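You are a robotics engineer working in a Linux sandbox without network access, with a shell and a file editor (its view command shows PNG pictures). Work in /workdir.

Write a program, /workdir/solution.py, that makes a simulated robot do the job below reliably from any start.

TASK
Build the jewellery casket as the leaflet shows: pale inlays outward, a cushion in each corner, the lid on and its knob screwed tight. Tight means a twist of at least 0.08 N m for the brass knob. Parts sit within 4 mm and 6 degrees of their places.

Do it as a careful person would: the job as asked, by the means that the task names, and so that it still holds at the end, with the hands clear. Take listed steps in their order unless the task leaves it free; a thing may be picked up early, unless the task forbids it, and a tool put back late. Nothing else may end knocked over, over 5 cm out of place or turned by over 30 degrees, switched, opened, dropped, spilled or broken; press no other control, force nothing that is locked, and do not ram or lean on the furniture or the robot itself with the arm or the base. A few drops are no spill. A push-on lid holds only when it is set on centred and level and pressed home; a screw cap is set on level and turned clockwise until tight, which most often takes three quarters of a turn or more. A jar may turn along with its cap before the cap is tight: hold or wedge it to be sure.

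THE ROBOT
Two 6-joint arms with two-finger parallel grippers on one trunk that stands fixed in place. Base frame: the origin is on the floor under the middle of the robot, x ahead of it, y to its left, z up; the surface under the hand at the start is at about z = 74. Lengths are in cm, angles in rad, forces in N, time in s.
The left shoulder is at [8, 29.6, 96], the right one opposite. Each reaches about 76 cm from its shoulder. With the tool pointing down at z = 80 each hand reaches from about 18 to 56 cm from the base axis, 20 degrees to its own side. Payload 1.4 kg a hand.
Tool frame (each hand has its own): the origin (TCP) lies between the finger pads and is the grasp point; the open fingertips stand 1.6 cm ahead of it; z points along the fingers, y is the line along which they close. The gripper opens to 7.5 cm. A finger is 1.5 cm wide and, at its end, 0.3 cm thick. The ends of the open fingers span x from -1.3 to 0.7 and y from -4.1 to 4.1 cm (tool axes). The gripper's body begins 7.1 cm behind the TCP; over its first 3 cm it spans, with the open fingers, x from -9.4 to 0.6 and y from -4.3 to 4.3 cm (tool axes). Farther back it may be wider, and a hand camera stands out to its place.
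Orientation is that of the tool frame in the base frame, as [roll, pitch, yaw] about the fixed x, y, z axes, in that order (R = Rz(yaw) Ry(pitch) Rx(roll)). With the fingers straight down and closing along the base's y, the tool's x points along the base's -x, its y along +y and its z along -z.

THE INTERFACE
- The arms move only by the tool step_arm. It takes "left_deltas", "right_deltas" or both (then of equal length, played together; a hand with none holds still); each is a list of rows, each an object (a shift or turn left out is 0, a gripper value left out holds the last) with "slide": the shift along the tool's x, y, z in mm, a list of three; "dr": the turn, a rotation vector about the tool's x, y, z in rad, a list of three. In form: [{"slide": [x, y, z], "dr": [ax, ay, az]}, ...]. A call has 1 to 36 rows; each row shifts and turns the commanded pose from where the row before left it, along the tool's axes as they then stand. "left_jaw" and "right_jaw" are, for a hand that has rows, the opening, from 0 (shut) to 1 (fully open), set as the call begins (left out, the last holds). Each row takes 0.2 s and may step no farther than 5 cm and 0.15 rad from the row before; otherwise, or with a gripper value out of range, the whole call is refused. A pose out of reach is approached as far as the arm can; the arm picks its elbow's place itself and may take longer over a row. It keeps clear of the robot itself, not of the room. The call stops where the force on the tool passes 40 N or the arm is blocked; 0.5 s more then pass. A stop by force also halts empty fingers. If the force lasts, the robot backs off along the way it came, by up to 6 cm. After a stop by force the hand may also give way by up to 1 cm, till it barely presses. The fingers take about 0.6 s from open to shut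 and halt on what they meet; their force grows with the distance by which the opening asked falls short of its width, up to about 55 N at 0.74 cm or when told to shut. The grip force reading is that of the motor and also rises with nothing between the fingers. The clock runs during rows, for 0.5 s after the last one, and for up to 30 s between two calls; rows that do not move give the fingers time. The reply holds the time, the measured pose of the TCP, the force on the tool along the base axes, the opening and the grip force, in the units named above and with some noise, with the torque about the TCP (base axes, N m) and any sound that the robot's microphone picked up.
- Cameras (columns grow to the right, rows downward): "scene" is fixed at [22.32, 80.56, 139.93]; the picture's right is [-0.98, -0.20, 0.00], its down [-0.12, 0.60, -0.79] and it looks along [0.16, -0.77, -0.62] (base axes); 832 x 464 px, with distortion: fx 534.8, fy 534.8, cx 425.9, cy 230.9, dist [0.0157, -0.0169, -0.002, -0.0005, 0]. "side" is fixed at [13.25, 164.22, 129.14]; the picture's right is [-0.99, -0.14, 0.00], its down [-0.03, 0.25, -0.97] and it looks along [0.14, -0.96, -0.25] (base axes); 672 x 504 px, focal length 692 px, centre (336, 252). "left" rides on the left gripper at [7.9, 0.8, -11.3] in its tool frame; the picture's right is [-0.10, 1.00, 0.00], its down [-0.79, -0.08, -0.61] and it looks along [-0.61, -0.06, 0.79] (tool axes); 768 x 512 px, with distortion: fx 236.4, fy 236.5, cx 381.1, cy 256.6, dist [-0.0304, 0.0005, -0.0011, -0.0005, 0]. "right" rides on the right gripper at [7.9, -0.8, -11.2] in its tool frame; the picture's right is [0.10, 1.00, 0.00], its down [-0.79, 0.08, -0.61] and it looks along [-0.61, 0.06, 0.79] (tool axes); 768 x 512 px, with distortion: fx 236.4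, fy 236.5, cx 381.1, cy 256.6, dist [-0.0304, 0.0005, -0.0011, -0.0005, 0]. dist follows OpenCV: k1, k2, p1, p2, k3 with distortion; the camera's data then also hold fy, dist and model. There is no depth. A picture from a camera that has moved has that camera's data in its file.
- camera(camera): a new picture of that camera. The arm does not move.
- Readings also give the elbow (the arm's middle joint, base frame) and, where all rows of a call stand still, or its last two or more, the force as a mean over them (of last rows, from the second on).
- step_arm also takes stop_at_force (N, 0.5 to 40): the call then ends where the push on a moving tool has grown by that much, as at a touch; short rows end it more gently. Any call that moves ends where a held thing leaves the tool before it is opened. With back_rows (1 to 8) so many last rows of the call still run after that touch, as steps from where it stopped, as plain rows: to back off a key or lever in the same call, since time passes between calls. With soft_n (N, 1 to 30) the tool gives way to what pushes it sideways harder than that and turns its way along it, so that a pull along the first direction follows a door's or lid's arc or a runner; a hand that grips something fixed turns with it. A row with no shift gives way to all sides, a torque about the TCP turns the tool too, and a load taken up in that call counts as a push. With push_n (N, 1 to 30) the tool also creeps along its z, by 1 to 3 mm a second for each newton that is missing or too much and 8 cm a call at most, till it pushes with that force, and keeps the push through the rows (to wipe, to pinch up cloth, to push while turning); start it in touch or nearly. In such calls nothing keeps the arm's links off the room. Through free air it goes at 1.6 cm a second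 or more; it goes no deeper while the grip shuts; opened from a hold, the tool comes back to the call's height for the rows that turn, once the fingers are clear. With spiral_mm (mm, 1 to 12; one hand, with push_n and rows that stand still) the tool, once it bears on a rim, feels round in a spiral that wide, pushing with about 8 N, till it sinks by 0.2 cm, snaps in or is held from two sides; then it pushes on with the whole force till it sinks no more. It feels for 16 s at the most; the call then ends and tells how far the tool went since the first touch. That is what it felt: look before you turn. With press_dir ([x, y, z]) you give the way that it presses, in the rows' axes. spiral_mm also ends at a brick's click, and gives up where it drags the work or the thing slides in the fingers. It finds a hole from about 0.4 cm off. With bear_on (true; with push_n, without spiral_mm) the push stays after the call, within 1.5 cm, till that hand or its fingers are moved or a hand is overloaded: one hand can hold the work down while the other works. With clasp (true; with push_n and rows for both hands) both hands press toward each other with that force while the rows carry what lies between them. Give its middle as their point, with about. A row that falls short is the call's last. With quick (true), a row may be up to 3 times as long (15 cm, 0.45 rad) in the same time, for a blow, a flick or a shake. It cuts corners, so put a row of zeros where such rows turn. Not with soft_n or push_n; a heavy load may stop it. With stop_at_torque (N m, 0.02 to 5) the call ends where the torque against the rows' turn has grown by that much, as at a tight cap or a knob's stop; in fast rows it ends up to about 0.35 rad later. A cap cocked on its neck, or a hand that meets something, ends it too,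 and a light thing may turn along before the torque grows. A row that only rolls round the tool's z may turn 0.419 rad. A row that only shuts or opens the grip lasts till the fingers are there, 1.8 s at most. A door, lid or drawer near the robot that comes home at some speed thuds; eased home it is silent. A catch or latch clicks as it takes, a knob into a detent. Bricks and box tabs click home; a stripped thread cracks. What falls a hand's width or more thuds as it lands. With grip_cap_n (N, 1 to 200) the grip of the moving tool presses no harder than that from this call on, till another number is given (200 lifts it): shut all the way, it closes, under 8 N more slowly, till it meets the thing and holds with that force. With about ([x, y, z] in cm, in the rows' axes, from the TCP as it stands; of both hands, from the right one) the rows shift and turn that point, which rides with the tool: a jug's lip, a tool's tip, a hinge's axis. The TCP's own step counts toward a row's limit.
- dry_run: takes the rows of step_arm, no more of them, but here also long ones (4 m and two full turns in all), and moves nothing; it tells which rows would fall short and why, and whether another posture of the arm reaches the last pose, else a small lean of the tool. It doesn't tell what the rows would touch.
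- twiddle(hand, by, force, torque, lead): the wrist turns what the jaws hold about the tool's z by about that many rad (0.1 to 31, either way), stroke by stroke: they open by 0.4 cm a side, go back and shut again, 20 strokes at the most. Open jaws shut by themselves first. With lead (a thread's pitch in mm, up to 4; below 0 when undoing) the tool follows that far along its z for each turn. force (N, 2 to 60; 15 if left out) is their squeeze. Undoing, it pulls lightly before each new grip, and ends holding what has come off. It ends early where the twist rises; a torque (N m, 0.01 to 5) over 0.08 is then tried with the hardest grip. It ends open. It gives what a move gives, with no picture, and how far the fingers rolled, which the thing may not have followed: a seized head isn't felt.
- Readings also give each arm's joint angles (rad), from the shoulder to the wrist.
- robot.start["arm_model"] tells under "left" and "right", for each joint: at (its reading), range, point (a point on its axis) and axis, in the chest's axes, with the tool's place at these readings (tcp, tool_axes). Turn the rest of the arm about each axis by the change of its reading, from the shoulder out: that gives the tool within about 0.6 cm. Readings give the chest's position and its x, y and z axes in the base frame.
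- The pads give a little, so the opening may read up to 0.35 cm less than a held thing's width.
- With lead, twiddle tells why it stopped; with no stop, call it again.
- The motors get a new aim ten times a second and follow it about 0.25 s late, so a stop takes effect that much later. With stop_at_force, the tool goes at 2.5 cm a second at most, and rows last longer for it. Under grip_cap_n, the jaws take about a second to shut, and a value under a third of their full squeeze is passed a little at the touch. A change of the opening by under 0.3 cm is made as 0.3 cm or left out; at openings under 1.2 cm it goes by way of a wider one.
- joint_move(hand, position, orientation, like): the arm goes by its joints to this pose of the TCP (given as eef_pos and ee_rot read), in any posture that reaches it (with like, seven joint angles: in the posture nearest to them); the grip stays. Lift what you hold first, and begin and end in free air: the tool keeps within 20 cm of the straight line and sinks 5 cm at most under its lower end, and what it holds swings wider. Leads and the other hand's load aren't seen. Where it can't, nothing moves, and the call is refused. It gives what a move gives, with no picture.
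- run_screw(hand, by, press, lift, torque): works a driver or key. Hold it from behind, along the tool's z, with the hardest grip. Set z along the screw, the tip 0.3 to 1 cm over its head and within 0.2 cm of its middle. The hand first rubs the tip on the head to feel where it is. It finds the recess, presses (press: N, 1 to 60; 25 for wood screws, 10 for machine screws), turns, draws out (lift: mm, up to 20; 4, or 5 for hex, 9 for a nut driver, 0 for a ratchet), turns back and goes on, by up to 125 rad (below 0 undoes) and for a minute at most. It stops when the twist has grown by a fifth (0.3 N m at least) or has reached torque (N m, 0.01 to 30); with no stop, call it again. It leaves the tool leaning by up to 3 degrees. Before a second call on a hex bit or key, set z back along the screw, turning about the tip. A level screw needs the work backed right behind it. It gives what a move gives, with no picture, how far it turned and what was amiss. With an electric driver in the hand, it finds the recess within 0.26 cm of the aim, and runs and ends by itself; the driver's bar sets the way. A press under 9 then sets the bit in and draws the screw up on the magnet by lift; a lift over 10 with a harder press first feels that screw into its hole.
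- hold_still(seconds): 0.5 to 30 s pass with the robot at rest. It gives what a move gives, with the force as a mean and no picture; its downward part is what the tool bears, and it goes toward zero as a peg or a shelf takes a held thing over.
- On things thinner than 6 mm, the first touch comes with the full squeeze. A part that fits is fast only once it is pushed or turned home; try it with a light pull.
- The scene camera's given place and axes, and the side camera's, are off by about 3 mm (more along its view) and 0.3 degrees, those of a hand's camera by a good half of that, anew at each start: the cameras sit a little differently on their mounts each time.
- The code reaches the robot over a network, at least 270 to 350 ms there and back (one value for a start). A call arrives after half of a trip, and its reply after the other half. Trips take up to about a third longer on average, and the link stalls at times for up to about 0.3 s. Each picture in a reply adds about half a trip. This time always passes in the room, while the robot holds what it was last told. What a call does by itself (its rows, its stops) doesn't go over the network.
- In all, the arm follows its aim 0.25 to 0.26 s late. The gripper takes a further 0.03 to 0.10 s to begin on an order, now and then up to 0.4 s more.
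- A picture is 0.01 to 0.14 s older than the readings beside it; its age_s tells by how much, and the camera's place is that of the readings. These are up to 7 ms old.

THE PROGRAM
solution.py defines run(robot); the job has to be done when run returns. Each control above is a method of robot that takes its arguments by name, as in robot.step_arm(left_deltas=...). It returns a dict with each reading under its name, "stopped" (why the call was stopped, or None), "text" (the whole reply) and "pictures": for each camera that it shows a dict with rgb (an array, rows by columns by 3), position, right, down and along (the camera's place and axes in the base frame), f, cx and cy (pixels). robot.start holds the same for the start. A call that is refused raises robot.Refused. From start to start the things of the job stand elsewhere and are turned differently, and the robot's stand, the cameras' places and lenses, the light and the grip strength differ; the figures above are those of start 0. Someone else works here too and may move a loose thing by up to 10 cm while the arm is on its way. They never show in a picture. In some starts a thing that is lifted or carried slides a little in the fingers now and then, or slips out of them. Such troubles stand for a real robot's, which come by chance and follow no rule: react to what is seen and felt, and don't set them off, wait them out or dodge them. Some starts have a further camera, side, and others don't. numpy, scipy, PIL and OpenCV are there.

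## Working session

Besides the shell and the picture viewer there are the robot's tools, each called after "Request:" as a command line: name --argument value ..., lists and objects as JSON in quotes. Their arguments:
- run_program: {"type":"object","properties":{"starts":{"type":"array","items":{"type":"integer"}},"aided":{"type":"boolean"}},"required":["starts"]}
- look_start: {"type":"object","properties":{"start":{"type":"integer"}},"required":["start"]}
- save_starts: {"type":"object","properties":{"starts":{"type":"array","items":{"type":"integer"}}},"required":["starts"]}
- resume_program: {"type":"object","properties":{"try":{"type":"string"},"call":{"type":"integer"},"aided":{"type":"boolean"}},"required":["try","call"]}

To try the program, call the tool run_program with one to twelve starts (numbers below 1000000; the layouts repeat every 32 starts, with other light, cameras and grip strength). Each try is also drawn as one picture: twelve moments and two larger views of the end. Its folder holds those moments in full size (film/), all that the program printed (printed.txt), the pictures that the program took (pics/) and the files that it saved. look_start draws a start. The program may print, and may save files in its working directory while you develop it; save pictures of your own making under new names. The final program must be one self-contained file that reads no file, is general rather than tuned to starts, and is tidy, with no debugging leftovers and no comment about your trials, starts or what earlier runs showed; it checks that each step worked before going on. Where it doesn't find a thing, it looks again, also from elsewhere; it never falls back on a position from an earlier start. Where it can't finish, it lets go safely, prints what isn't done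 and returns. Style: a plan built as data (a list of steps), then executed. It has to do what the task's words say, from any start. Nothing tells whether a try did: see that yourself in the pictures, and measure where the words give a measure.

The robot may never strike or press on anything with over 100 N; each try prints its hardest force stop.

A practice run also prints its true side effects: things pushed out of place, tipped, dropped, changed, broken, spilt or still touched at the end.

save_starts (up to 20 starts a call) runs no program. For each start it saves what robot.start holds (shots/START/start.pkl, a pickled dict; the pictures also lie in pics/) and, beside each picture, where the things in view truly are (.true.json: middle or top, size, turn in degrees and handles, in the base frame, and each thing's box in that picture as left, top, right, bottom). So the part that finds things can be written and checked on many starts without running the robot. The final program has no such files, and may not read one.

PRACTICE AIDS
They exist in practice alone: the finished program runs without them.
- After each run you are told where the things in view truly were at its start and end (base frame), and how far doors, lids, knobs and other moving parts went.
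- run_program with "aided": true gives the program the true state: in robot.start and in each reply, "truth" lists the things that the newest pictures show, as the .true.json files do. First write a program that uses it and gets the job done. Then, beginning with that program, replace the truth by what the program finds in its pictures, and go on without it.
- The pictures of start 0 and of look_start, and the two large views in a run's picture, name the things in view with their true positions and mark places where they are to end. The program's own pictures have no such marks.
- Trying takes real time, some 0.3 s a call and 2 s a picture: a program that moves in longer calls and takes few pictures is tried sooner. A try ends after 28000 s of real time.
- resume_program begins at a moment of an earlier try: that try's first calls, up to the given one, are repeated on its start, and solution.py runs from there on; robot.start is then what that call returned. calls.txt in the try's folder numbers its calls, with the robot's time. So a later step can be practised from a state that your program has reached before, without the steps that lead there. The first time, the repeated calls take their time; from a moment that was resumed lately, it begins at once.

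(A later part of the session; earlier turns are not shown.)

```bash
cd /workdir; cat src/find.py
```

```text
from itertools import islice, product
from see import *

# ---------------------------------------------------------------- finding things

STREWN = {'cushion': 4, 'knob': 1, 'post': 4}


def kit_as_laid_out(S):
    """The bench at S with the panels and dividers in their rack and the lid on its rest."""
    names = ('long panel',) * 2 + ('short panel',) * 2 + ('long divider',) + ('cross divider',) * 2
    racked = [Body(name, shape, S @ frame((RACK_X - k * RACK_PITCH, RACK_Y, MAT_Z)), True)
              for k, (name, shape) in enumerate(zip(names, RACKED))]
    return [Body('table', TABLE_TOP, S), Body('bench', BENCH, S, True), *racked, Body('lid', LID, S @ frame(LID_REST), True)]


def find_bench(view):
    """The bench frame as a fixed camera sees it, or None."""
    ground = np.c_[grid(np.arange(-26, 18, 1.5), np.arange(-42, 43, 1.5))]
    length, mat, _, _ = cast(kit_as_laid_out(np.eye(4)), 1e3 * Z, np.c_[ground, np.full(len(ground), MAT_Z - 1e3)])
    P = np.c_[ground, 1e3 + length * (MAT_Z - 1e3)]
    want = np.stack([np.select([mat == FELT, mat == TABLE], [1, -1], -0.3),
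                     np.select([mat == VELVET, mat == WALNUT], [6, -3], 0)], 1)
    maps = cv2.GaussianBlur(felt_and_velvet(view), (0, 0), 2)
    maps = np.pad(maps[1:-1, 1:-1], ((1, 1), (1, 1), (0, 0))).astype(np.float32)

    def pose(x):
        return frame((x[0], x[1], 0), rz(x[2]))

    def score(x):
        return (view.sample(view.project(apply(pose(x), P))[None], maps)[0] * want).sum()

    best = max(grid(np.arange(30, 72, 2.5), np.arange(-25, 26, 2.5), (-0.15, 0, 0.15)), key=score)
    for step in (1, 0.5, 0.2):
        best = max(best + grid(*[np.arange(-2, 3) * step * unit_ for unit_ in (1, 1, 0.04)]), key=score)
    bodies = kit_as_laid_out(pose(best))
    view.T = view.told
    share, count = align(view, [view], bodies, bodies[1:], [1, 1, 1, 0.01, 0.01, 0.01], (10, 6, 3, 2))
    S = view.told @ inv(view.T) @ pose(best)
    eye = view.told[:3, 3]
    centre = eye + (apply(S, MAT_Z * Z) - eye) * (MAT_Z - eye[2]) / (apply(S, MAT_Z * Z) - eye)[2]
    return pose((*centre[:2], heading(S))) if share > 0.45 and count > 200 else None


def ramp(x, zero, one):
    return np.clip((x - zero) / (one - zero), 0, 1)


def ground(S, P):
    """Height of the table, the mat or the casket's base under points."""
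    x, y, _ = apply(inv(S), P).T
    on_mat = (x > MAT_X[0]) & (x < MAT_X[1]) & (np.abs(y) < MAT_Y)
    return np.select([(np.abs(x) < 7.2) & (np.abs(y) < 9.6), on_mat], [FLOOR_Z, MAT_Z], TABLE_Z)


def flat_level(S, P):
    """The height at which a cushion with its middle at P lies flat; None if it may lean on an edge there."""
    inner, outer = (ground(S, P + turned([(radius, 0)])) for radius in (0.9, 2.7))
    return inner.min() if inner.min() == outer.max() else None


def clues(view, bodies):
    """At half size: how far each pixel speaks for an unknown post, cushion, knob or paper, and its known depth."""
    h, w = view.h // 2, view.w // 2
    uv = grid(np.arange(h), np.arange(w))[:, ::-1] * 2 + 0.5
    free = ~view.mask[:2 * h:2, :2 * w:2]
    depth, mat = np.zeros((h, w), np.float32), np.full((h, w), UNKNOWN)
    depth[free], hit, _, normal = cast(bodies, view.T[:3, 3], view.rays(uv[free.ravel()]))
    mat[free] = np.where(np.isin(hit, (BEECH, MAPLE)) & (normal[:, 2] < 0.5) | (hit == STEEL), WALNUT, hit)
    level = np.log(cv2.resize(view.rgb[:2 * h, :2 * w], (w, h), interpolation=cv2.INTER_AREA) + 8.)
    if (mat == FELT).sum() < 200:
        return np.zeros((h, w, 5), np.float32)
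    level -= np.median(level[mat == FELT], 0)
    red, yellow, light = level[..., 0] - level[..., 1], level[..., 1] - level[..., 2], level.mean(2)

    def near(*materials):
        return cv2.dilate(np.isin(mat, materials).astype(np.uint8), np.ones((3, 3)))

    velvet = ramp(red - yellow, 0.6, 0.9)
    dark = np.maximum(ramp(light - 1.5 * red, -0.45, -0.85), 1 - near(TABLE, BEECH, MAPLE, PAPER, UNKNOWN))
    brass = ramp(yellow - 0.8 * red + 0.15 * np.minimum(light + 0.3, 0), 0.03, 0.2) * ramp(red, 0.05, 0.15)
    walnut = ramp(red, 0.1, 0.22) * ramp(red + yellow, 0.1, 0.25) * (1 - velvet) * dark
    walnut *= 1 - brass * ramp(light, -0.8, -0.4)
    paper = ramp(yellow + red, 0.2, 0.08) * ramp(red, 0.05, 0.1) * ramp(light, -0.6, -0.3)
    # Walnut may gleam, so what is darker than the table or the paper behind it is no sign against a post.
    bare = np.maximum(ramp(light, 0.05, 0.4), 1 - near(TABLE, PAPER))
    maps = [match * (1 - near(material)) * (1 - 0.3 * near(PAPER, UNKNOWN)) - (1 - match) * doubt for match, material, doubt
            in ((walnut, WALNUT, bare), (velvet, VELVET, 1), (brass, BRASS, 0.4), (paper, UNKNOWN, 1))]
    return np.dstack([*maps, depth]).astype(np.float32)


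def support(sights, P, kind):
    """From -1 to 1: how well the views agree that the points are filled by that kind of thing."""
    flat, total, weight = P.reshape(-1, 3), 0, 0.8
    for view, maps in sights:
        C = apply(inv(view.T), flat)
        u, v = np.round((view.pixels(C).T - 0.5) / 2).astype(int)
        inside = (u >= 0) & (v >= 0) & (u < maps.shape[1]) & (v < maps.shape[0]) & (np.abs(C[:, 0]) < 2 * C[:, 2])
        found = maps[v * inside, u * inside]
        seen = inside & (found[:, -1] > C[:, 2] - 0.3)
        total, weight = total + found[:, kind] * seen, weight + seen * np.maximum(np.abs(found[:, kind]), 0.3)
    return (total / weight).reshape(P.shape[:-1])


def find_leaflet(S, views, bodies):
    """The leaflet, where its lower part shows as paper against the table."""
    sights = [(view, clues(view, bodies)) for view in views]
    sheet = grid((0,), np.arange(-20, 21, 2.), (0.4, 1, 2, 4, 7, 10))

    def pose(x):
        return S @ frame((x[0], x[1], TABLE_Z), rz(x[2]) @ ry(LEAFLET_LEAN))

    def best_of(options):
        return options[support(sights, np.array([apply(pose(x), points) for x in options]), 3).dot(weight).argmax()]

    around = np.vstack([grid((0,), (-23, -22, 22, 23), (0.4, 1, 2, 4, 7, 10)),
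                        grid((-1, -2), np.arange(-20, 21, 2.), (0,)) @ ry(LEAFLET_LEAN)])
    points, weight = np.vstack([sheet, around]), np.r_[np.ones(len(sheet)), -np.ones(len(around))]
    best = best_of(grid(np.arange(13, 28, 1.), np.arange(-21, 22, 3.), np.arange(-0.4, 0.41, 0.05)))
    for step in (1, 0.4):
        best = best_of(best + grid(*[np.arange(-3, 4) * step * scale for scale in (0.6, 1.2, 0.03)]))
    return Body('leaflet', LEAFLET, pose(best))


def candidates(S, sights, bodies, name):
    """Yields the likeliest poses of unknown things of that name, each with a score."""
    cell, heights = 0.3, np.arange(0.8, 6, 0.7)
    table = next(b.T for b in bodies if b.name == 'table')
    area = grid((TABLE_EDGE - 1, 24), (-48, 48), (0,))
    lo, hi = np.sort(np.vstack([area, apply(inv(S) @ table, area)]), 0)[[0, -1]]
    xs, ys = np.arange(max(lo[0], 16.6 - S[0, 3]), hi[0], cell), np.arange(lo[1], hi[1], cell)
    P = apply(S, grid(xs, ys, (0,)))
    P[:, 2] = ground(S, P)
    P, layers = P.reshape(len(xs), len(ys), 3), {}

    def filled(points, least=-1):
        """For each place on the ground, the mean support at these points about it."""
        total = 0
        for x, y, z in points:
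            k = np.abs(heights - z).argmin()
            if k not in layers:
                layer = support(sights, P + heights[k] * Z, ('post', 'cushion', 'knob').index(name))
                for leaflet in (b for b in bodies if b.name == 'leaflet'):
                    behind, along, _ = np.moveaxis(apply(inv(leaflet.T), P + heights[k] * Z), -1, 0)
                    layer[(behind > -0.5) & (np.abs(along) < 21)] = -0.3
                layers[k] = np.pad(cv2.blur(layer.astype(np.float32), (3, 3)), 16)
            i, j = 16 + round(x / cell), 16 + round(y / cell)
            total = total + layers[k][i:i + len(xs), j:j + len(ys)].clip(least)
        return total / len(points)

    if name == 'post':
        poses = [np.eye(4)] + [frame(z * Z, rz(yaw) @ ry(tilt * DEG)) @ frame(-3.3 * Z)
                               for z, tilt in ((POST_HALF, 90), (1.9, 90), (2.5, 60))
                               for yaw in np.arange(12 if tilt == 90 else 24) * np.pi / 12]
        core, around = grid((0,), (0,), (1.5, 2.5, 3.5, 4.5, 5.5)), grid((0,), (-1.9, 1.9), (1.5, 3.5, 5.5))
        scores = [np.minimum(filled(apply(T, core[:3])), filled(apply(T, core[2:]))) - 0.1 * (T[2, 3] > 1 or T[2, 2] > 0.1)
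                  - filled(np.vstack([apply(T, around), apply(T, around @ rz(np.pi / 2))[3:]]), 0) for T in poses]
        scores[0] += 0.2
    else:
        inner, outer, levels = (1.5, 3.6, (0.8, 2.2)) if name == 'cushion' else (0.8, 2.4, (1.5, 2.2))
        poses = [np.eye(4)]
        scores = [filled(turned([(r, z) for r in (inner / 2, inner) for z in levels])[::5])
                  - filled(turned([(outer, z) for z in levels])[::4], 0)]
    borne = (apply(inv(table), P)[..., 0] > TABLE_EDGE + 0.3) | (P[..., 2] > TABLE_Z)
    scores = np.array([cv2.GaussianBlur(score, (0, 0), 1) for score in scores]) * borne
    while scores.max() > 0.05:
        k, i, j = np.unravel_index(scores.argmax(), scores.shape)
        yield frame(P[i, j], S[:3, :3]) @ poses[k], scores.max()
        reach = {'post': 3.4 if k else 2, 'cushion': 3.8, 'knob': 2.5}[name]
        scores[:, np.linalg.norm(P - P[i, j], axis=2) < reach] = 0


def overlaps(body, others):
    """Whether the core of a body would lie inside, right against or under any of the others."""
    bounds = body.shape.bounds
    core = apply(body.T, bounds.mean(0) + grid(*[(-0.3, 0, 0.3)] * 3) * np.maximum(bounds[1] - bounds[0], 2.4))
    inside = any((b.shape.material(apply(inv(b.T), core)) != AIR).mean() > 0.2 for b in others)
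    return inside or cast(others, body.middle(), Z[None])[0][0] < 2


def grounded(S, body):
    """Whether a body reaches down to the ground."""
    P = apply(body.T, body.shape.P)
    return (P[:, 2] - ground(S, P)).min() < 0.9


def upright(T):
    return T[2, 2] > 0.9


def resting_poses(S, body):
    """The ways that a thing which was only roughly found may lie."""
    T = body.T
    if body.name == 'post' and not upright(T):
        along, middle = unit(T[:3, 2] * (1, 1, 0)), body.middle()
        levels = np.unique(ground(S, middle + turned([(1.2, 0)])))
        lifts = (0, 0.15, 0.35, 0.6) if apply(inv(S), middle)[0] > MAT_X[1] else (0,)
        return [T] + [frame((*middle[:2], level + POST_HALF + 2.1 * lift), rz(np.arctan2(way[1], way[0]) + yaw) @ ry(np.pi / 2 - lift))
                      @ frame(-POST_TALL / 2 * Z) for level, way, yaw, lift in product(levels, (along, -along), (-0.1, 0, 0.1), lifts)
                      if lift < 0.2 or way[0] > 0.5]
    rim = apply(T, turned([(3.2, 0)]))
    if body.name != 'cushion':
        return [frame((*T[:2, 3], z), T[:3, :3]) @ frame(R=rz(a)) for z in set(ground(S, (rim + T[:3, 3]) / 2))
                for a in (np.arange(4) * np.pi / 8 if body.name == 'post' else (0,))]
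    fall = ((ground(S, rim).mean() - ground(S, rim))[:, None] * (rim - T[:3, 3])).sum(0)
    leans = [T]
    if fall.any():
        leans.append(frame(np.r_[T[:2, 3], 74.8], expm(0.4 * unit(np.cross(Z, fall))) @ T[:3, :3]))
    return [lean @ frame(R=rz(a)) for lean in leans for a in np.arange(5) * np.pi / 10]


def turn_by_grooves(post, views, bodies, evidence):
    """Turns a post about its axis by quarters till its grooves are where the views have uneven faces.

    The evidence from earlier views is a vector toward the grooved faces; the post keeps the sum in its own frame.
    """
    across, others = (-0.66, 0.66, -0.24, 0, 0.24), [b for b in bodies if b is not post]
    patches = [(grid((-POST_HALF,), across, np.arange(2, 5.8, 0.6)), -X), (grid((-0.74, -0.66), across, (POST_TALL,)), Z)]
    turns = [post.T @ frame(R=rz(k * np.pi / 2)) for k in range(4)]
    for T, view, (patch, normal) in product(turns, views, patches):
        P, eye = apply(T, patch), view.T[:3, 3]
        facing = unit(eye - P.mean(0)) @ T[:3, :3] @ normal
        if facing > 0.2 and view.shows(P).all() and (cast(others, eye, P - eye)[0] > 1).all():
            uv, rim = view.project(P), np.abs(patch[:, 1]) > 0.5
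            tones = tone(view.sample(uv[None])[0])
            middle = [tones[patch[:, 1] == a].mean(0) - tones[rim].mean(0) for a in across[2:]]
            size = np.linalg.norm(uv[patch[:, 1] == across[0]] - uv[patch[:, 1] == across[1]], axis=1).mean()
            uneven = ramp(np.linalg.norm(middle, axis=1).mean(), 0.02, 0.25) - 0.25
            evidence = evidence - ramp(size, 3, 15) * facing * uneven * T[:3, 0]
    post.T = min(turns, key=lambda T: evidence @ T[:3, :2] @ (1, 1))
    post.grooves = (evidence @ post.T[:3, :3]).clip(-1, 0) * (1, 1, 0)


def onto_button(cushion, view, bodies, reach=1.0):
    """Shifts a cushion in the plane of its top till its brass button is where a view has it; tells whether it has."""
    top = grid(*[np.arange(-reach, reach + 0.01, 0.05)] * 2, (CUSHION_TALL + 0.14,))
    rings = turned([(0.08, 0), (0.17, 0), (0.62, 0)])[::5]
    P, eye = apply(cushion.T, top), view.T[:3, 3]
    top = top[view.shows(P) & (cast([b for b in bodies if b is not cushion], eye, P - eye)[0] > 1)]
    if not len(top):
        return False
    colours = np.log(view.sample(view.project(apply(cushion.T, top[:, None] + rings))) + 8)
    pallor = colours[..., 1] - colours[..., 0]
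    contrast = pallor[:, :16].mean(1) - np.sort(pallor[:, 16:], 1)[:, -2]
    weight = (contrast - 0.6 * contrast.max()).clip(0) * (np.linalg.norm(top - top[contrast.argmax()], axis=1) < 0.4)
    note('button', contrast.max(), 10 * top[contrast.argmax(), :2])  # dev
    if contrast.max() > 0.25:
        cushion.T = cushion.T @ frame(weight @ top * (1, 1, 0) / weight.sum())
    return contrast.max() > 0.25


def refine(body, views, bodies, starts=None, span=0.3):
    """Fits a strewn thing to the views, from the best of some poses and of shifts within a span."""
    def shifts(span):
        return grid(*[np.arange(-span, span + 0.01, 0.15)] * 2, (0,))

    views = [view for view in views if view.shows(apply(body.T, grid(*body.shape.bounds.T))).any()]
    sigma = {'post': [0.4, 0.4, 0.03, 0.004, 0.004, 0.3] if upright(body.T) else [0.3, 0.3, 0.5, 0.12, 0.12, 0.05],
             'cushion': [0.5, 0.5, 0.3, 0.2, 0.2, 0.3], 'knob': [0.4, 0.4, 0.03, 0.02, 0.02, 0.01]}[body.name]
    evidence = body.T[:3, :3] @ body.grooves
    best_fit(body, views, bodies, starts or [body.T], shifts(span), sigma, 5)
    if body.name == 'post':
        turn_by_grooves(body, views, bodies, evidence)
        align(body, views, bodies, [body], sigma, (2,))
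    if body.name == 'cushion':
        level = flat_level(next(b.T for b in bodies if b.name == 'bench'), body.middle())
        if level:
            flat = [frame((*body.middle()[:2], level), rz(heading(body.T) + turn)) for turn in (-0.3, 0, 0.3)]
            best_fit(body, views, bodies, flat, shifts(0.9), [0.3, 0.3, 0.01, 0.003, 0.003, 0.3], 2)
    body.merit = merit(body, views, bodies)


def find_loose(S, views, bodies, name, shape, count):
    """Up to so many things of that name that the views show and that are not among the bodies yet."""
    sights, found = [(view, clues(view, bodies)) for view in views], []
    for T, score in islice(candidates(S, sights, bodies, name), 2 * count + 7):
        body = Body(name, shape, T)
        if score < 0.1 or len(found) >= count and score + 0.8 < found[count - 1][0]:
            break
        known = bodies + [b for _, b in found]
        refine(body, views, known + [body], resting_poses(S, body), 1.35)
        note('candidate', name, score, body.merit, body.grooves, apply(inv(S), body.middle()), body.T[2, 2], grounded(S, body), overlaps(body, known))  # dev
        if body.merit > 0.04 and grounded(S, body) and not overlaps(body, known):
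            found = sorted(found + [(score + 2.5 * body.merit, body)], key=lambda f: -f[0])
    return [body for _, body in found[:count]]
```

```bash
cd /workdir; cat src/job.py src/kit.py
```

```text
from work import *

# ---------------------------------------------------------------- the job

# What is done, to which part, and to how many of it: the leaflet's steps in their order, with the mat slid
# within easy reach once the posts stand, and slid back at the end.
PLAN = [('secure', 'post', 4), ('clear', 'mat', 1), ('draw', 'mat', 1), ('fit', 'post', 4),
        ('fit', 'long panel', 2), ('fit', 'short panel', 2), ('fit', 'long divider', 1), ('fit', 'cross divider', 2),
        ('fit', 'cushion', 4), ('fit', 'lid', 1), ('fit', 'knob', 1), ('tighten', 'knob', 1),
        ('fit', 'lid with knob', 1), ('push_back', 'mat', 1)]
# The actions that only make the others easier: the job goes on if one of them fails.
AIDS = ('secure', 'clear', 'draw')
# Where each hand looks over its side of the bench from: x, y from the base, z, yaw and pitch.
LOOKOUTS = np.array([(-14, 22, 98, 0, 0), (-9, 24, 93, -75, 0), (-14, 4, 94, 15, 10), (-6, 2, 92, -60, 5)])
# How they are varied from one survey to the next.
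ELSEWHERE = np.array([(0, 0, 0, 0, 0), (5, 8, -1, 20, 10), (-4, -3, 2, -20, -5)])
# How much trouble one step may take before it is given up.
PATIENCE = 8


class Job:
    def __init__(self, robot):
        self.robot, self.world, self.hands, self.busy = robot, None, [], []
        self.surveys, self.troubled = 0, None

    def begin(self):
        """Finds the bench and everything on it."""
        for _ in range(3):
            S = find_bench(View(self.robot.camera(camera='scene')['pictures']['scene']))
            if S is not None:
                break
        else:
            raise Trouble('the mat is not found')
        self.world = World(S)
        self.hands = [Hand(self.robot, side, self.world) for side in ('left', 'right')]
        self.busy = list(self.hands)
        views = self.survey()
        self.world.bodies.append(find_leaflet(S, views, self.world.bodies))
        self.search(views)

    def use(self, hand):
        """Gets every other hand out of the way."""
        for other in self.busy:
            if other is not hand:
                other.travel(frame((27, other.sense * 47, 100), downward(other.sense * 0.3)), 88)
        self.busy = [hand] if hand else []

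    def survey(self):
        """Pictures of the whole bench, from the fixed camera and from both hands."""
        world = self.world
        self.use(None)
        views = [self.hands[0].overview()]
        for hand in self.hands[::-1]:
            self.use(hand)
            for x, y, z, yaw, pitch in LOOKOUTS + ELSEWHERE[self.surveys % len(ELSEWHERE)]:
                place = (np.clip(world.S[0, 3] + x, 30, 44), world.S[1, 3] + hand.sense * y, z)
                with suppress(Unreachable):
                    hand.travel(hand.raised(frame(place, downward(hand.sense * yaw * DEG, pitch * DEG))), 88)
                    views.append(hand.look())
        self.surveys += 1
        return [view for view in views if view.sure]

    def search(self, views):
        """Looks in the views for the strewn parts whose places are not known."""
        world = self.world
        for name, count in STREWN.items():
            missing = count - sum(b.name == name for b in world.bodies)
            if missing:
                world.bodies += find_loose(world.S, views, world.bodies, name, KINDS[name].shape, missing)

    def find_all(self, *names):
        """Searches the bench anew if the place of any strewn part of these names is not known."""
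        if any(sum(b.name == name for b in self.world.bodies) < STREWN.get(name, 0) for name in names):
            self.search(self.survey())

    def miss(self, name):
        """Forgets what was known of the loose parts of that name, and searches the bench anew."""
        for body in self.world.loose(name):
            body.barred = []
            if name in STREWN:
                self.world.bodies.remove(body)
        self.search(self.survey())
        raise Missing(f'no {name} is found that a hand can bring to its place')

    def make(self, move):
        """Carries a move out."""
        note('move', move.hand.side, move.body.middle(), move.target[:3, 3], move.final, move.body.skew / DEG, 'tool', Rotation.from_matrix((move.target @ move.pinch)[:3, :3] @ DOWN).as_euler('xyz') / DEG)  # dev
        self.use(move.hand)
        try:
            pick(move.hand, move.body, move.pinch)
            place(move)
        except Unreachable:
            move.body.barred.append((move.hand, move.grasp))
            raise

    def fit(self, name, count):
        """Brings one part of that name into its seat, or nearer to it; true once so many are seated."""
        if len(self.world.fitted(name)) >= count:
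            return True
        checkpoint(self, name)  # dev
        self.find_all(name)
        self.make(choose(self.hands, self.world.loose(name)) or self.miss(name))

    def secure(self, name, count):
        """Seats one part that would topple on the sliding mat; true once no more can be seated as the mat lies."""
        checkpoint(self, name)  # dev
        self.find_all(name)
        move = choose(self.hands, self.world.loose(name))
        return not move or self.make(move)

    def clear(self, *_):
        """Takes one part out of the way that the mat will slide; true once that way is clear."""
        world = self.world
        if working_shift(world).any():
            self.find_all(*STREWN)
        bodies = in_the_way(world, working_shift(world))
        if not bodies:
            return True
        checkpoint(self, bodies[0].name)  # dev
        self.make(next(filter(None, (shelve(self.hands, body) for body in bodies)), None) or self.miss(bodies[0].name))

    def slide(self, shift):
        """Slides the mat, and searches anew for things that lay against it or may have toppled."""
        world = self.world
        checkpoint(self, 'mat')  # dev
        hand, T = best_haul(self.hands, shift)
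        self.use(hand)
        before = world.S
        unsteady = world.loose('post') + [b for b in world.loose('cushion') if not world.rides(b) and b.T[2, 2] < 0.99]
        try:
            haul(hand, T, shift)
        finally:
            self.use(None)
            track_bench(hand, (T + world.S - before)[:3, 3])
        world.bodies = [b for b in world.bodies if b not in unsteady]
        if unsteady:
            self.search(self.survey())

    def draw(self, *_):
        """Draws the mat within easy reach of both hands; true once it is there, or if its way is not clear."""
        shift = working_shift(self.world)
        return not shift.any() or in_the_way(self.world, shift) or self.slide(shift)

    def push_back(self, *_):
        """Pushes the mat back, all but a little way that keeps it off the leaflet; true once it is there."""
        way = apply(self.world.table.T, MAT_MIDDLE) - apply(self.world.S, MAT_MIDDLE)
        return np.linalg.norm(way) < 3.3 or self.slide(way - 1.5 * X)

    def tighten(self, name, count):
        """Screws the knob tight, from when on it is one part with the lid."""
        if not self.fit(name, count):
            return False
        checkpoint(self, 'tighten')  # dev
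        (lid,), (knob,) = self.world.fitted('lid'), self.world.fitted(name)
        hand, *stroke = best_stroke(self.hands, knob)
        self.use(hand)
        try:
            screw(hand, knob, *stroke)
        finally:
            hand.set_jaw(3.8)
        hand.rise()
        self.world.bodies.remove(knob)
        lid.name = 'lid with knob'
        check_lid(hand, lid)
        return True

    def recover(self):
        """Gets the hands clear and empty, if there has been a trouble."""
        for hand in self.busy if self.troubled else ():
            if not hand.held and hand.squeeze > 3:
                hand.set_jaw(hand.gap + 1.2)
            hand.rise()
            if hand.held:
                put_down(hand)
        self.troubled = None

    def carry_out(self, action, name, count):
        """Works at a step of the plan till it is done, starting afresh after each trouble."""
        patience = PATIENCE / (1 + (action in AIDS))
        while patience > 0:
            try:
                self.recover()
                if getattr(self, action)(name, count):
                    return
                patience -= 0.2
            except Trouble as trouble:
                note('TROUBLE', trouble)  # dev
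                self.troubled, patience = trouble, patience - trouble.weight
        if action not in AIDS:
            raise self.troubled or Trouble(f'the {name} takes too many moves')

    def withdraw(self):
        """Sets down whatever is still held, leaves the mat where it was, and takes the hands away from the work."""
        for action in self.recover, lambda: self.world and self.carry_out(*PLAN[-1]), lambda: self.use(None):
            with suppress(Trouble, self.robot.Refused):
                action()


def run(robot):
    robot = Spy(robot)  # dev
    job, steps = Job(robot), list(PLAN)
    try:
        if restore(job, robot): Job.begin = lambda self: None  # dev
        job.begin()
        while steps:
            job.carry_out(*steps[0])
            steps.pop(0)
        note('DONE')  # dev
    except (Trouble, robot.Refused) as trouble:
        note('GIVEUP', trouble)  # dev
        job.troubled = trouble
        print(f'Stopped, since {trouble}. Not done:', ', '.join(f'{action} {name}' for action, name, _ in steps))
    except Exception:  # dev
        import traceback; note('CRASH', traceback.format_exc().replace('\n', ' | ')[-700:])  # dev
    finally:
        job.withdraw()
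        robot.save()  # dev
from solid import *

# ---------------------------------------------------------------- the kit
# The bench frame has its origin on the floor under the middle of the casket's base.

TABLE_Z, MAT_Z, FLOOR_Z, RIM_Z = 74.0, 75.1, 76.7, 81.7
TABLE_EDGE, MAT_X, MAT_Y = -24.7, (-20.5, 11.5), 37.0
HOLE_X, HOLE_Y, SLOT_Y = 5.6, 8.0, 2.6
POST_HALF, POST_TALL, TENON_TALL = 0.89, 6.25, 1.25
PANEL_HALF, PANEL_TALL, DIVIDER_HALF, DIVIDER_TALL = 0.35, 5.0, 0.2, 3.4
STRIP_X, STRIP_Z, STRIP_HOLES = -15.5, 76.4, (-7.5, -2.0, 3.5, 9.0)
RACK_X, RACK_PITCH, RACK_Y, RACK_Z = 8.4, 4.3, 24.5, 76.08
LID_REST, LID_PLUG, LID_TOP, STUD_TOP = (3.7, -25.0, 76.5), 0.62, 1.28, 2.0
CUSHION_TALL = 2.8
CORNERS = ((1, 1), (-1, 1), (-1, -1), (1, -1))


def panel_shape(half_length, grooves):
    """Lies along y with its inlay facing -x and its origin in the middle of its lower edge."""
    voids = [box((0.06, 1), (y - 0.255, y + 0.255), 9) for y in grooves]
    return Shape(cut(box(PANEL_HALF, half_length, (0, PANEL_TALL), WALNUT), *voids)
                 + [box((-PANEL_HALF, -0.3), half_length - 1.58, (1.76, 3.27), MAPLE)])


def divider_shape(half_length, slots, slot_z):
    voids = [box(1, (y - 0.255, y + 0.255), slot_z) for y in slots]
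    return Shape(cut(box(DIVIDER_HALF, half_length, (0, DIVIDER_TALL), MAPLE), *voids))


# A post has its origin at the tip of its tenon and its grooves in the faces toward -x and -y.
POST = Shape(cut(box(POST_HALF, POST_HALF, (TENON_TALL, POST_TALL), WALNUT),
                 box((-2, -0.5), 0.4, 9), box(0.4, (-2, -0.5), 9))
             + [box(0.43, 0.43, (0, TENON_TALL), WALNUT)], 0.3)
LONG_PANEL = panel_shape(7.44, (-SLOT_Y, SLOT_Y))
SHORT_PANEL = panel_shape(5.04, (0,))
LONG_DIVIDER = divider_shape(7.88, (-SLOT_Y, SLOT_Y), (1.67, 9))
CROSS_DIVIDER = divider_shape(5.48, (0,), (-9, 1.73))
RACKED = (LONG_PANEL, LONG_PANEL, SHORT_PANEL, SHORT_PANEL, LONG_DIVIDER, CROSS_DIVIDER, CROSS_DIVIDER)
LID = Shape([box(4.6, 7.0, (0, LID_PLUG), WALNUT), box(6.76, 9.19, (LID_PLUG, LID_TOP), WALNUT),
             box(4.21, 6.6, (LID_TOP - 0.05, LID_TOP), MAPLE)])
CUSHION = Shape([box(*half, (0, CUSHION_TALL), VELVET) for half in ((2.1, 1.1), (1.1, 2.1), (1.75, 1.75))],
                skins=[turned([(2.05, 0), (2.17, 0.3), (2.17, 2.55), (2.0, 2.85)], 3.3)])
KNOB = Shape([box(*half, (1.3, 2.5), BRASS) for half in ((1.15, 0.55), (0.55, 1.15), (0.9, 0.9))]
             + [box(0.55, 0.55, (0, 1.3), BRASS)],
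             skins=[turned([(1.22, 1.32), (1.22, 2.24), (0.85, 2.6), (0.36, 2.85)]), turned([(0.7, 0), (0.7, 1.32)])])
# The leaflet has its origin in the middle of its lower edge and leans back toward +x.
LEAFLET = Shape([box((0, 2), 21.2, (0, 30.5), PAPER)], 0.2)
LEAFLET_LEAN = 28 * DEG
# The shelf that the robot's arms stand on, in the base frame.
PLATFORM = Shape([box((-8, 16.5), 46, (80, 85.3), STEEL)], 0.4)


def bench_shape():
    """The mat, and what is fixed on it: base, cleats, holed strip and rack."""
    boxes = [box(MAT_X, MAT_Y, (TABLE_Z, 75.03), BEECH),
             box((MAT_X[0] + 0.74, MAT_X[1] - 0.74), MAT_Y - 0.73, (74.5, 75.15), FELT)]
    holes = [box((a * HOLE_X - 0.47, a * HOLE_X + 0.47), (b * HOLE_Y - 0.47, b * HOLE_Y + 0.47), 99)
             for a, b in CORNERS]
    boxes += cut(box(7.19, 9.59, (MAT_Z, FLOOR_Z), WALNUT), *holes)
    boxes.append(box(5.0, 6.9, (FLOOR_Z - 0.1, FLOOR_Z), VELVET))
    for a in (-1, 1):
        boxes += [box((a * 7.27, a * 8.25), 4.99, (MAT_Z, 75.87), BEECH),
                  box(3.49, (a * 9.67, a * 10.65), (MAT_Z, 75.87), BEECH)]
    holes = [box((STRIP_X - 0.48, STRIP_X + 0.48), (y - 0.48, y + 0.48), 99) for y in STRIP_HOLES]
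    boxes += cut(box((STRIP_X - 1.41, STRIP_X + 1.41), (-8.91, 10.41), (MAT_Z, STRIP_Z), BEECH), *holes)
    for k, shape in enumerate(RACKED):
        middle, half = np.array([RACK_X - k * RACK_PITCH, RACK_Y]), shape.bounds[1, :2]
        outer, inner = half + (0.54, 0.6), half + 0.05
        boxes += cut(box(*zip(middle - outer, middle + outer), (MAT_Z, RACK_Z), BEECH),
                     box(*zip(middle - inner, middle + inner), 99))
    return Shape(boxes)


BENCH = bench_shape()
# The table, in the frame in which the bench is first found.
TABLE_TOP = Shape([box((TABLE_EDGE, 150), 150, (70, TABLE_Z), TABLE)])
```

```bash
cd /workdir; sed -n 1,260p src/work.py
```

```text
from plan import *

# ---------------------------------------------------------------- taking and placing parts

# The play of a part in its seat, and the height from which one that is well inside drops home by itself.
CLEARANCE, SEATED = 0.055, 0.8
# How far a held part may have shifted and turned in the fingers between two looks.
IN_HAND = [0.06, 0.04, 0.05, 0.006, 0.01, 0.008]
# The grip under which the fingers slip round a tight knob, and the twist that shows it to be tight (N, N m).
TWIST_GRIP, TIGHT = 16, 0.11


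class Search:
    """Where a seat may truly be against where it is seen: across, along and turned, in its own frame."""

    def __init__(self, half):
        self.half = half
        spread = np.array([0.04, 0.04, min(0.025 / half[1], 0.015)])
        self.guesses = np.random.default_rng(0).standard_t(3, (1500, 3)) * spread
        self.weight = np.ones(len(self.guesses))

    def chance(self, tried, blur):
        """For each attempt and each guess, how likely the part is to go in."""
        off = np.abs(tried[:, None] - self.guesses)
        excess = off[..., :2] + off[..., 2:] * self.half[::-1] - CLEARANCE
        return (0.5 - 0.5 * np.tanh(excess / blur)).prod(-1)

    def best(self):
        options = self.guesses[:300] * (1, 1, 0.7)
        return options[(self.chance(options, 0.04) @ self.weight).argmax()]

    def blocked(self, tried):
        self.weight *= 1 - 0.85 * self.chance(tried[None], 0.025)[0]


def fit_in_place(body, views, bodies, sigma, prior=None):
    """Fits a part that should be at rest close to a known pose; gives how well the views bear it out."""
    align(body, views, bodies, [body], sigma, (6, 3, 2), prior)
    return merit(body, views, bodies)


def hides_felt(view, body, bodies):
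    """Whether the felt that lies behind a body is indeed hidden."""
    lo, hi = body.shape.bounds
    P, eye = apply(body.T, lo + (hi - lo) * grid(*[np.arange(0.15, 0.9, 0.1)] * 3)), view.T[:3, 3]
    P, others = P[view.shows(P)], [b for b in bodies if b is not body]
    length, material, _, _ = cast(others, eye, P - eye)
    P = P[(material == FELT) & (length > 1)]
    return len(P) < 20 or view.sample(view.project(P)[None], felt_and_velvet(view))[0, :, 0].mean() < 0.55


def inspect(hand, body):
    """Looks at a part from close by, and puts its pose right."""
    world, view, before, grooves = hand.world, hand.look(), body.T, body.grooves
    if body.name in STREWN:
        refine(body, [view], world.bodies, span=0.45 if view.sure else 1.35)
        if body.merit < 0.1:
            body.T, body.grooves = before, grooves
            refine(body, [view], world.bodies, resting_poses(world.S, body), 1.35)
        there = body.merit > 0.03 or agreement(body, [view], world.bodies)[1] < 15
    else:
        sigma = [0.1, 0.1, 0.01, 0.002, 0.002 if body.shape is LID else 0.03, 0.02]
        body.merit = fit_in_place(body, [view], world.bodies, sigma)
        there = hides_felt(view, body, world.bodies)
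    note('inspect', body.name, there, body.merit, body.grooves, agreement(body, [view], world.bodies)[1], twist(before, body.T) * MM, body=body)  # dev
    if not there:
        world.bodies.remove(body)
        raise Trouble(f'the {body.name} is not where it was seen')
    if body.merit < 0.03:
        body.T, body.grooves = before, grooves
    distance, angle = apart(before, body.T)
    if distance > 1.5 or angle > 0.3:
        raise Replan(f'the {body.name} lies otherwise than it seemed')


def fit_held(hand, sigma):
    """Looks how the held part lies in the hand; sigma is along and about the tool's axes at the pads."""
    check_grip(hand)
    body, bodies, views = hand.held, hand.world.bodies, [hand.look(), hand.overview()]
    tool, pad = views[0].tool, inv(hand.grip) @ PAD
    R = pad[:3, :3]
    root = np.block([[R, np.cross(pad[:3, 3], R.T).T], [np.zeros((3, 3)), R]]) * sigma
    worth = fit_in_place(body, views, bodies, root)
    if body.name == 'cushion':
        onto_button(body, views[0], bodies)
    note('held', worth, twist(hand.grip @ pad, inv(tool) @ body.T @ pad) * MM, body=body)  # dev
    hand.grip = inv(tool) @ body.T
    return views


def pick(hand, body, pinch):
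    """Takes a part and lifts it clear."""
    kind = KINDS[body.name]

    def goal():
        pose = skewed(body.T, pinch, body.skew)
        lean, cost = stance(hand, kind, pose, pinch, (0, 1.5), pinch[:3, 3])
        if np.isinf(cost):
            raise Unreachable(f'the {body.name} is out of reach that way')
        return leant(hand, pose, (pinch @ PAD)[:3, 3], lean) @ pinch

    hand.commands(hand.route(goal()))
    hand.rebase()
    hand.travel(hand.raised(goal()), jaw=kind.opening + 2 * abs(body.skew))
    inspect(hand, body)
    hand.go(hand.raised(goal(), apply(body.T, body.shape.P)[:, 2].max() + 0.5), step=1.2)
    inspect(hand, body)
    T = goal()
    hand.go(shifted(T, 0.2 * (body.name == 'lid') * Z), step=0.8)
    hand.nudge(T, within=0.1, landing=False)
    if body.name == 'lid' or hand.tool[2, 3] < T[2, 3] - 0.25:
        hand.swing(T[2, 3] - hand.tool[2, 3] - 0.35 * (body.name == 'lid'), np.eye(4))
        hand.relax()
    hand.look()
    pad, lean = inv(hand.tool) @ body.T @ pinch @ PAD, apart(body.T @ pinch, T)[1]
    if kind.thin and lean > 3 * DEG:
        # A hard grip would wedge a leaning board in its slot: it is drawn out lightly first.
        hand.set_jaw(0, 3)
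        outward = unit((T[:3, 2] - body.T[:3, :3] @ pinch[:3, 2]) * (1, 1, 0))
        hand.go(shifted(hand.tool, 1.8 * Z + 0.25 * outward), step=0.06, free=False)
        note('drawn', lean / DEG, hand.gap, hand.squeeze)  # dev
    hand.set_jaw(0, kind.force)
    if not kind.fits(hand.gap):
        hand.set_jaw(kind.opening)
        raise Trouble(f'the fingers did not close on the {body.name}')
    squared = frame(pad[:3, 3] * (1, 0, 1), ry(np.arctan2(pad[0, 2], pad[2, 2])))
    hand.hold(body, squared @ inv(pinch @ PAD))
    hand.go(shifted(hand.tool, 1.5 * Z), step=0.5, free=False)
    hand.rise()
    fit_held(hand, [0.1, 0.05, 0.08 + lean / 2, 0.01, 0.01, 0.015])


def aim(hand, seat, level, views):
    """The seat as the parts that take the held one at that level truly stand."""
    world, gates = hand.world, KINDS[hand.held.name].gates
    _, name, points = ([gates[0]] + [gate for gate in gates if gate[0] > level - 0.4])[-1]
    if not name:
        return seat
    points, shifts = apply(seat, np.c_[points, np.full(len(points), gates[0][0])]), []
    for point in points:
        host = min(world.fitted(name), key=lambda b: np.linalg.norm(b.middle() - point))
        if views[0].sure:
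            fit_in_place(host, views, world.bodies, [0.03, 0.03, 0.005, 0.003, 0.003, 0.1 / host.shape.bounds[1, 1] / 4], host.T)
        shifts.append(apply(host.T @ inv(host.seat), point) - point)
    arms, shifts = (points - points.mean(0)) * (1, 1, 0), np.array(shifts) * (1, 1, 0)
    turn = np.cross(arms, shifts)[:, 2].sum() / ((arms ** 2).sum() + 1e-6)
    note('aim', name, shifts[:, :2].ravel() * 10, turn / DEG)  # dev
    return twisted(seat, np.r_[shifts.mean(0), 0, 0, turn])


def height(hand, seat):
    """How far the highest end of the held part's lower edge is above the seat."""
    ends = hand.held.shape.bounds[1, 1] * np.array([-Y, Y])
    return apply(hand.tool @ hand.grip, ends)[:, 2].max() - seat[2, 3]


def check_grip(hand):
    """Makes sure that the fingers still have what they took."""
    body = hand.held
    if hand.gap < KINDS[body.name].width and not KINDS[body.name].fits(hand.gap):
        hand.held, hand.load = None, np.zeros(3)
        hand.world.bodies.remove(body)
        raise Trouble(f'the {body.name} has slipped from the fingers')


def sink(hand, seat, rider):
    """Lowers the held part into its seat for as long as it follows; gives the height at which it stays."""
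    for _ in range(8):
        level = max(height(hand, seat) - 1.4, -0.45)
        hand.go(shifted(seat, level * Z) @ inv(rider), step=0.3, free=False)
        note('sink', level, height(hand, seat), hand.force)  # dev
        if level < -0.4 or height(hand, seat) > level + 0.6:
            break
    hand.look(learn=False)
    return hand.held.T[2, 3] - seat[2, 3]


def shake_down(hand, seat, rider, level):
    """Sinks the held part; where it sticks well inside, it is lifted a little and let down at places round about."""
    left = sink(hand, seat, rider)
    for k in range(1, 15):
        if SEATED < left < level - 1.1:
            aside = shifted(seat, 0.09 * np.sqrt(k) * rz(2.4 * k) @ X)
            hand.go(shifted(aside, (left + 0.5) * Z) @ inv(rider), step=0.3, free=False)
            left = sink(hand, aside, rider)
            note('shaken', k, left * 10, twist(np.eye(4), inv(seat) @ hand.held.T) * MM)  # dev
    return left


def hover(hand, seat, level, slant):
    """Brings the held part just over a level above its seat; gives the seat as it is seen from there."""
    for _ in range(2):
        J = hand.chain.jacobian(hand.q, hand.grip[:3, 3])
        hand.go(shifted(seat, level * Z + 0.6 * J[:3, 1] / J[2, 1]) @ inv(hand.grip @ slant), step=0.4)
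        target = aim(hand, seat, level, fit_held(hand, IN_HAND))
        if apart(hand.held.T @ slant, shifted(target, level * Z))[0] < 1.5:
            break
    return target


def insert(hand, seat):
    """Feels the held part into its seat: sets it down where the seat most likely is, till it goes in."""
    body, kind = hand.held, KINDS[hand.held.name]
    level, half = kind.gates[0][0], body.shape.bounds[1, :2] if body.name != 'post' else np.full(2, 0.43)
    lean, _ = stance(hand, kind, seat, inv(hand.grip), (0, level + 0.8), np.zeros(3))
    slant = inv(leant(hand, seat, np.zeros(3), lean)) @ seat
    hand.travel(shifted(seat, (level + 1.6) * Z) @ inv(hand.grip @ slant))
    fit_held(hand, IN_HAND)
    search, drift, target, misfits = Search(half), np.zeros(3), None, 0
    note('insert', body.name, 'lean', lean / DEG, 'q', hand.q)  # dev
    for attempt in range(20):
        if target is None or attempt % 6 == 0:
            target = hover(hand, seat, level, slant)
        entry, rider, wish = shifted(target, level * Z), hand.grip @ slant, search.best()
        x, y, yaw = wish - drift
        hand.nudge(entry @ frame((x, y, 0), rz(yaw)), rider, 0.03 + 0.002 * half[1], half[1])
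        hand.swing(-height(hand, entry) - 0.7, rider)
        check_grip(hand)
        read = twist(np.eye(4), inv(entry) @ hand.tool @ rider)  # dev
        landed = twist(np.eye(4), inv(entry) @ hand.look(learn=False).tool @ rider)
        note('landed', 'wish', wish * (10, 10, 57), 'seen', landed * MM, 'read', read[:3] * 10, body=body)  # dev
        before, top = height(hand, entry), landed[2] + kind.thin * half[1] * abs(landed[3])
        if top > -0.33:
            hand.swing(-1.2 if kind.thin else -1.5, rider)
        given = before - height(hand, entry)
        entered = given > 0.35 or top - given < -0.33
        left = level + landed[2]
        if entered:
            left = sink(hand, target, rider) if lean else shake_down(hand, target, rider, level)
        note('pushed', given * 10)  # dev
        if entered: note('sunk', attempt, left * 10, twist(np.eye(4), inv(target) @ body.T) * MM, body=body)  # dev
        if left < min(SEATED, level - 0.35) or lean and left < level - 0.45:
            return left
        if entered:
            hand.go(shifted(hand.tool, max(level + 0.8 - left, 0.6) * Z), step=0.3, free=False)
            target, misfits = None, misfits + 1
            if misfits > 1:
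                break
        elif 0.25 < landed[2] < 1.5:
            # It has touched down early, so it has slid down in the fingers.
            hand.grip, target = inv(hand.tool) @ shifted(hand.tool @ hand.grip, -landed[2] * Z), None
        search.blocked(landed[[0, 1, 5]])
        drift += (landed[[0, 1, 5]] - wish).clip(-0.15, 0.15) / min(attempt + 2, 4)
    raise Trouble(f'the {body.name} does not go in')


def lower(hand, T):
    """Brings the held part down onto bare felt."""
    hand.travel(shifted(T, 1.5 * Z) @ inv(hand.grip))
    fit_held(hand, IN_HAND)
    hand.go(shifted(T, 0.5 * Z) @ inv(hand.grip), step=0.4)
    hand.nudge(T, hand.grip, 0.1)
    hand.swing(-height(hand, T) - 0.2, hand.grip)


def lower_cushion(hand, seat):
    """Brings the held cushion down between the walls of its corner, as deep as the fingers can follow."""
    off_walls = shifted(seat, -0.2 * hand.world.S[:3, :3] @ np.sign(apply(inv(hand.world.S), seat[:3, 3]) * (1, 1, 0)))
    hand.travel(shifted(off_walls, (PANEL_TALL + 1.2) * Z) @ inv(hand.grip))
    fit_held(hand, IN_HAND)
```

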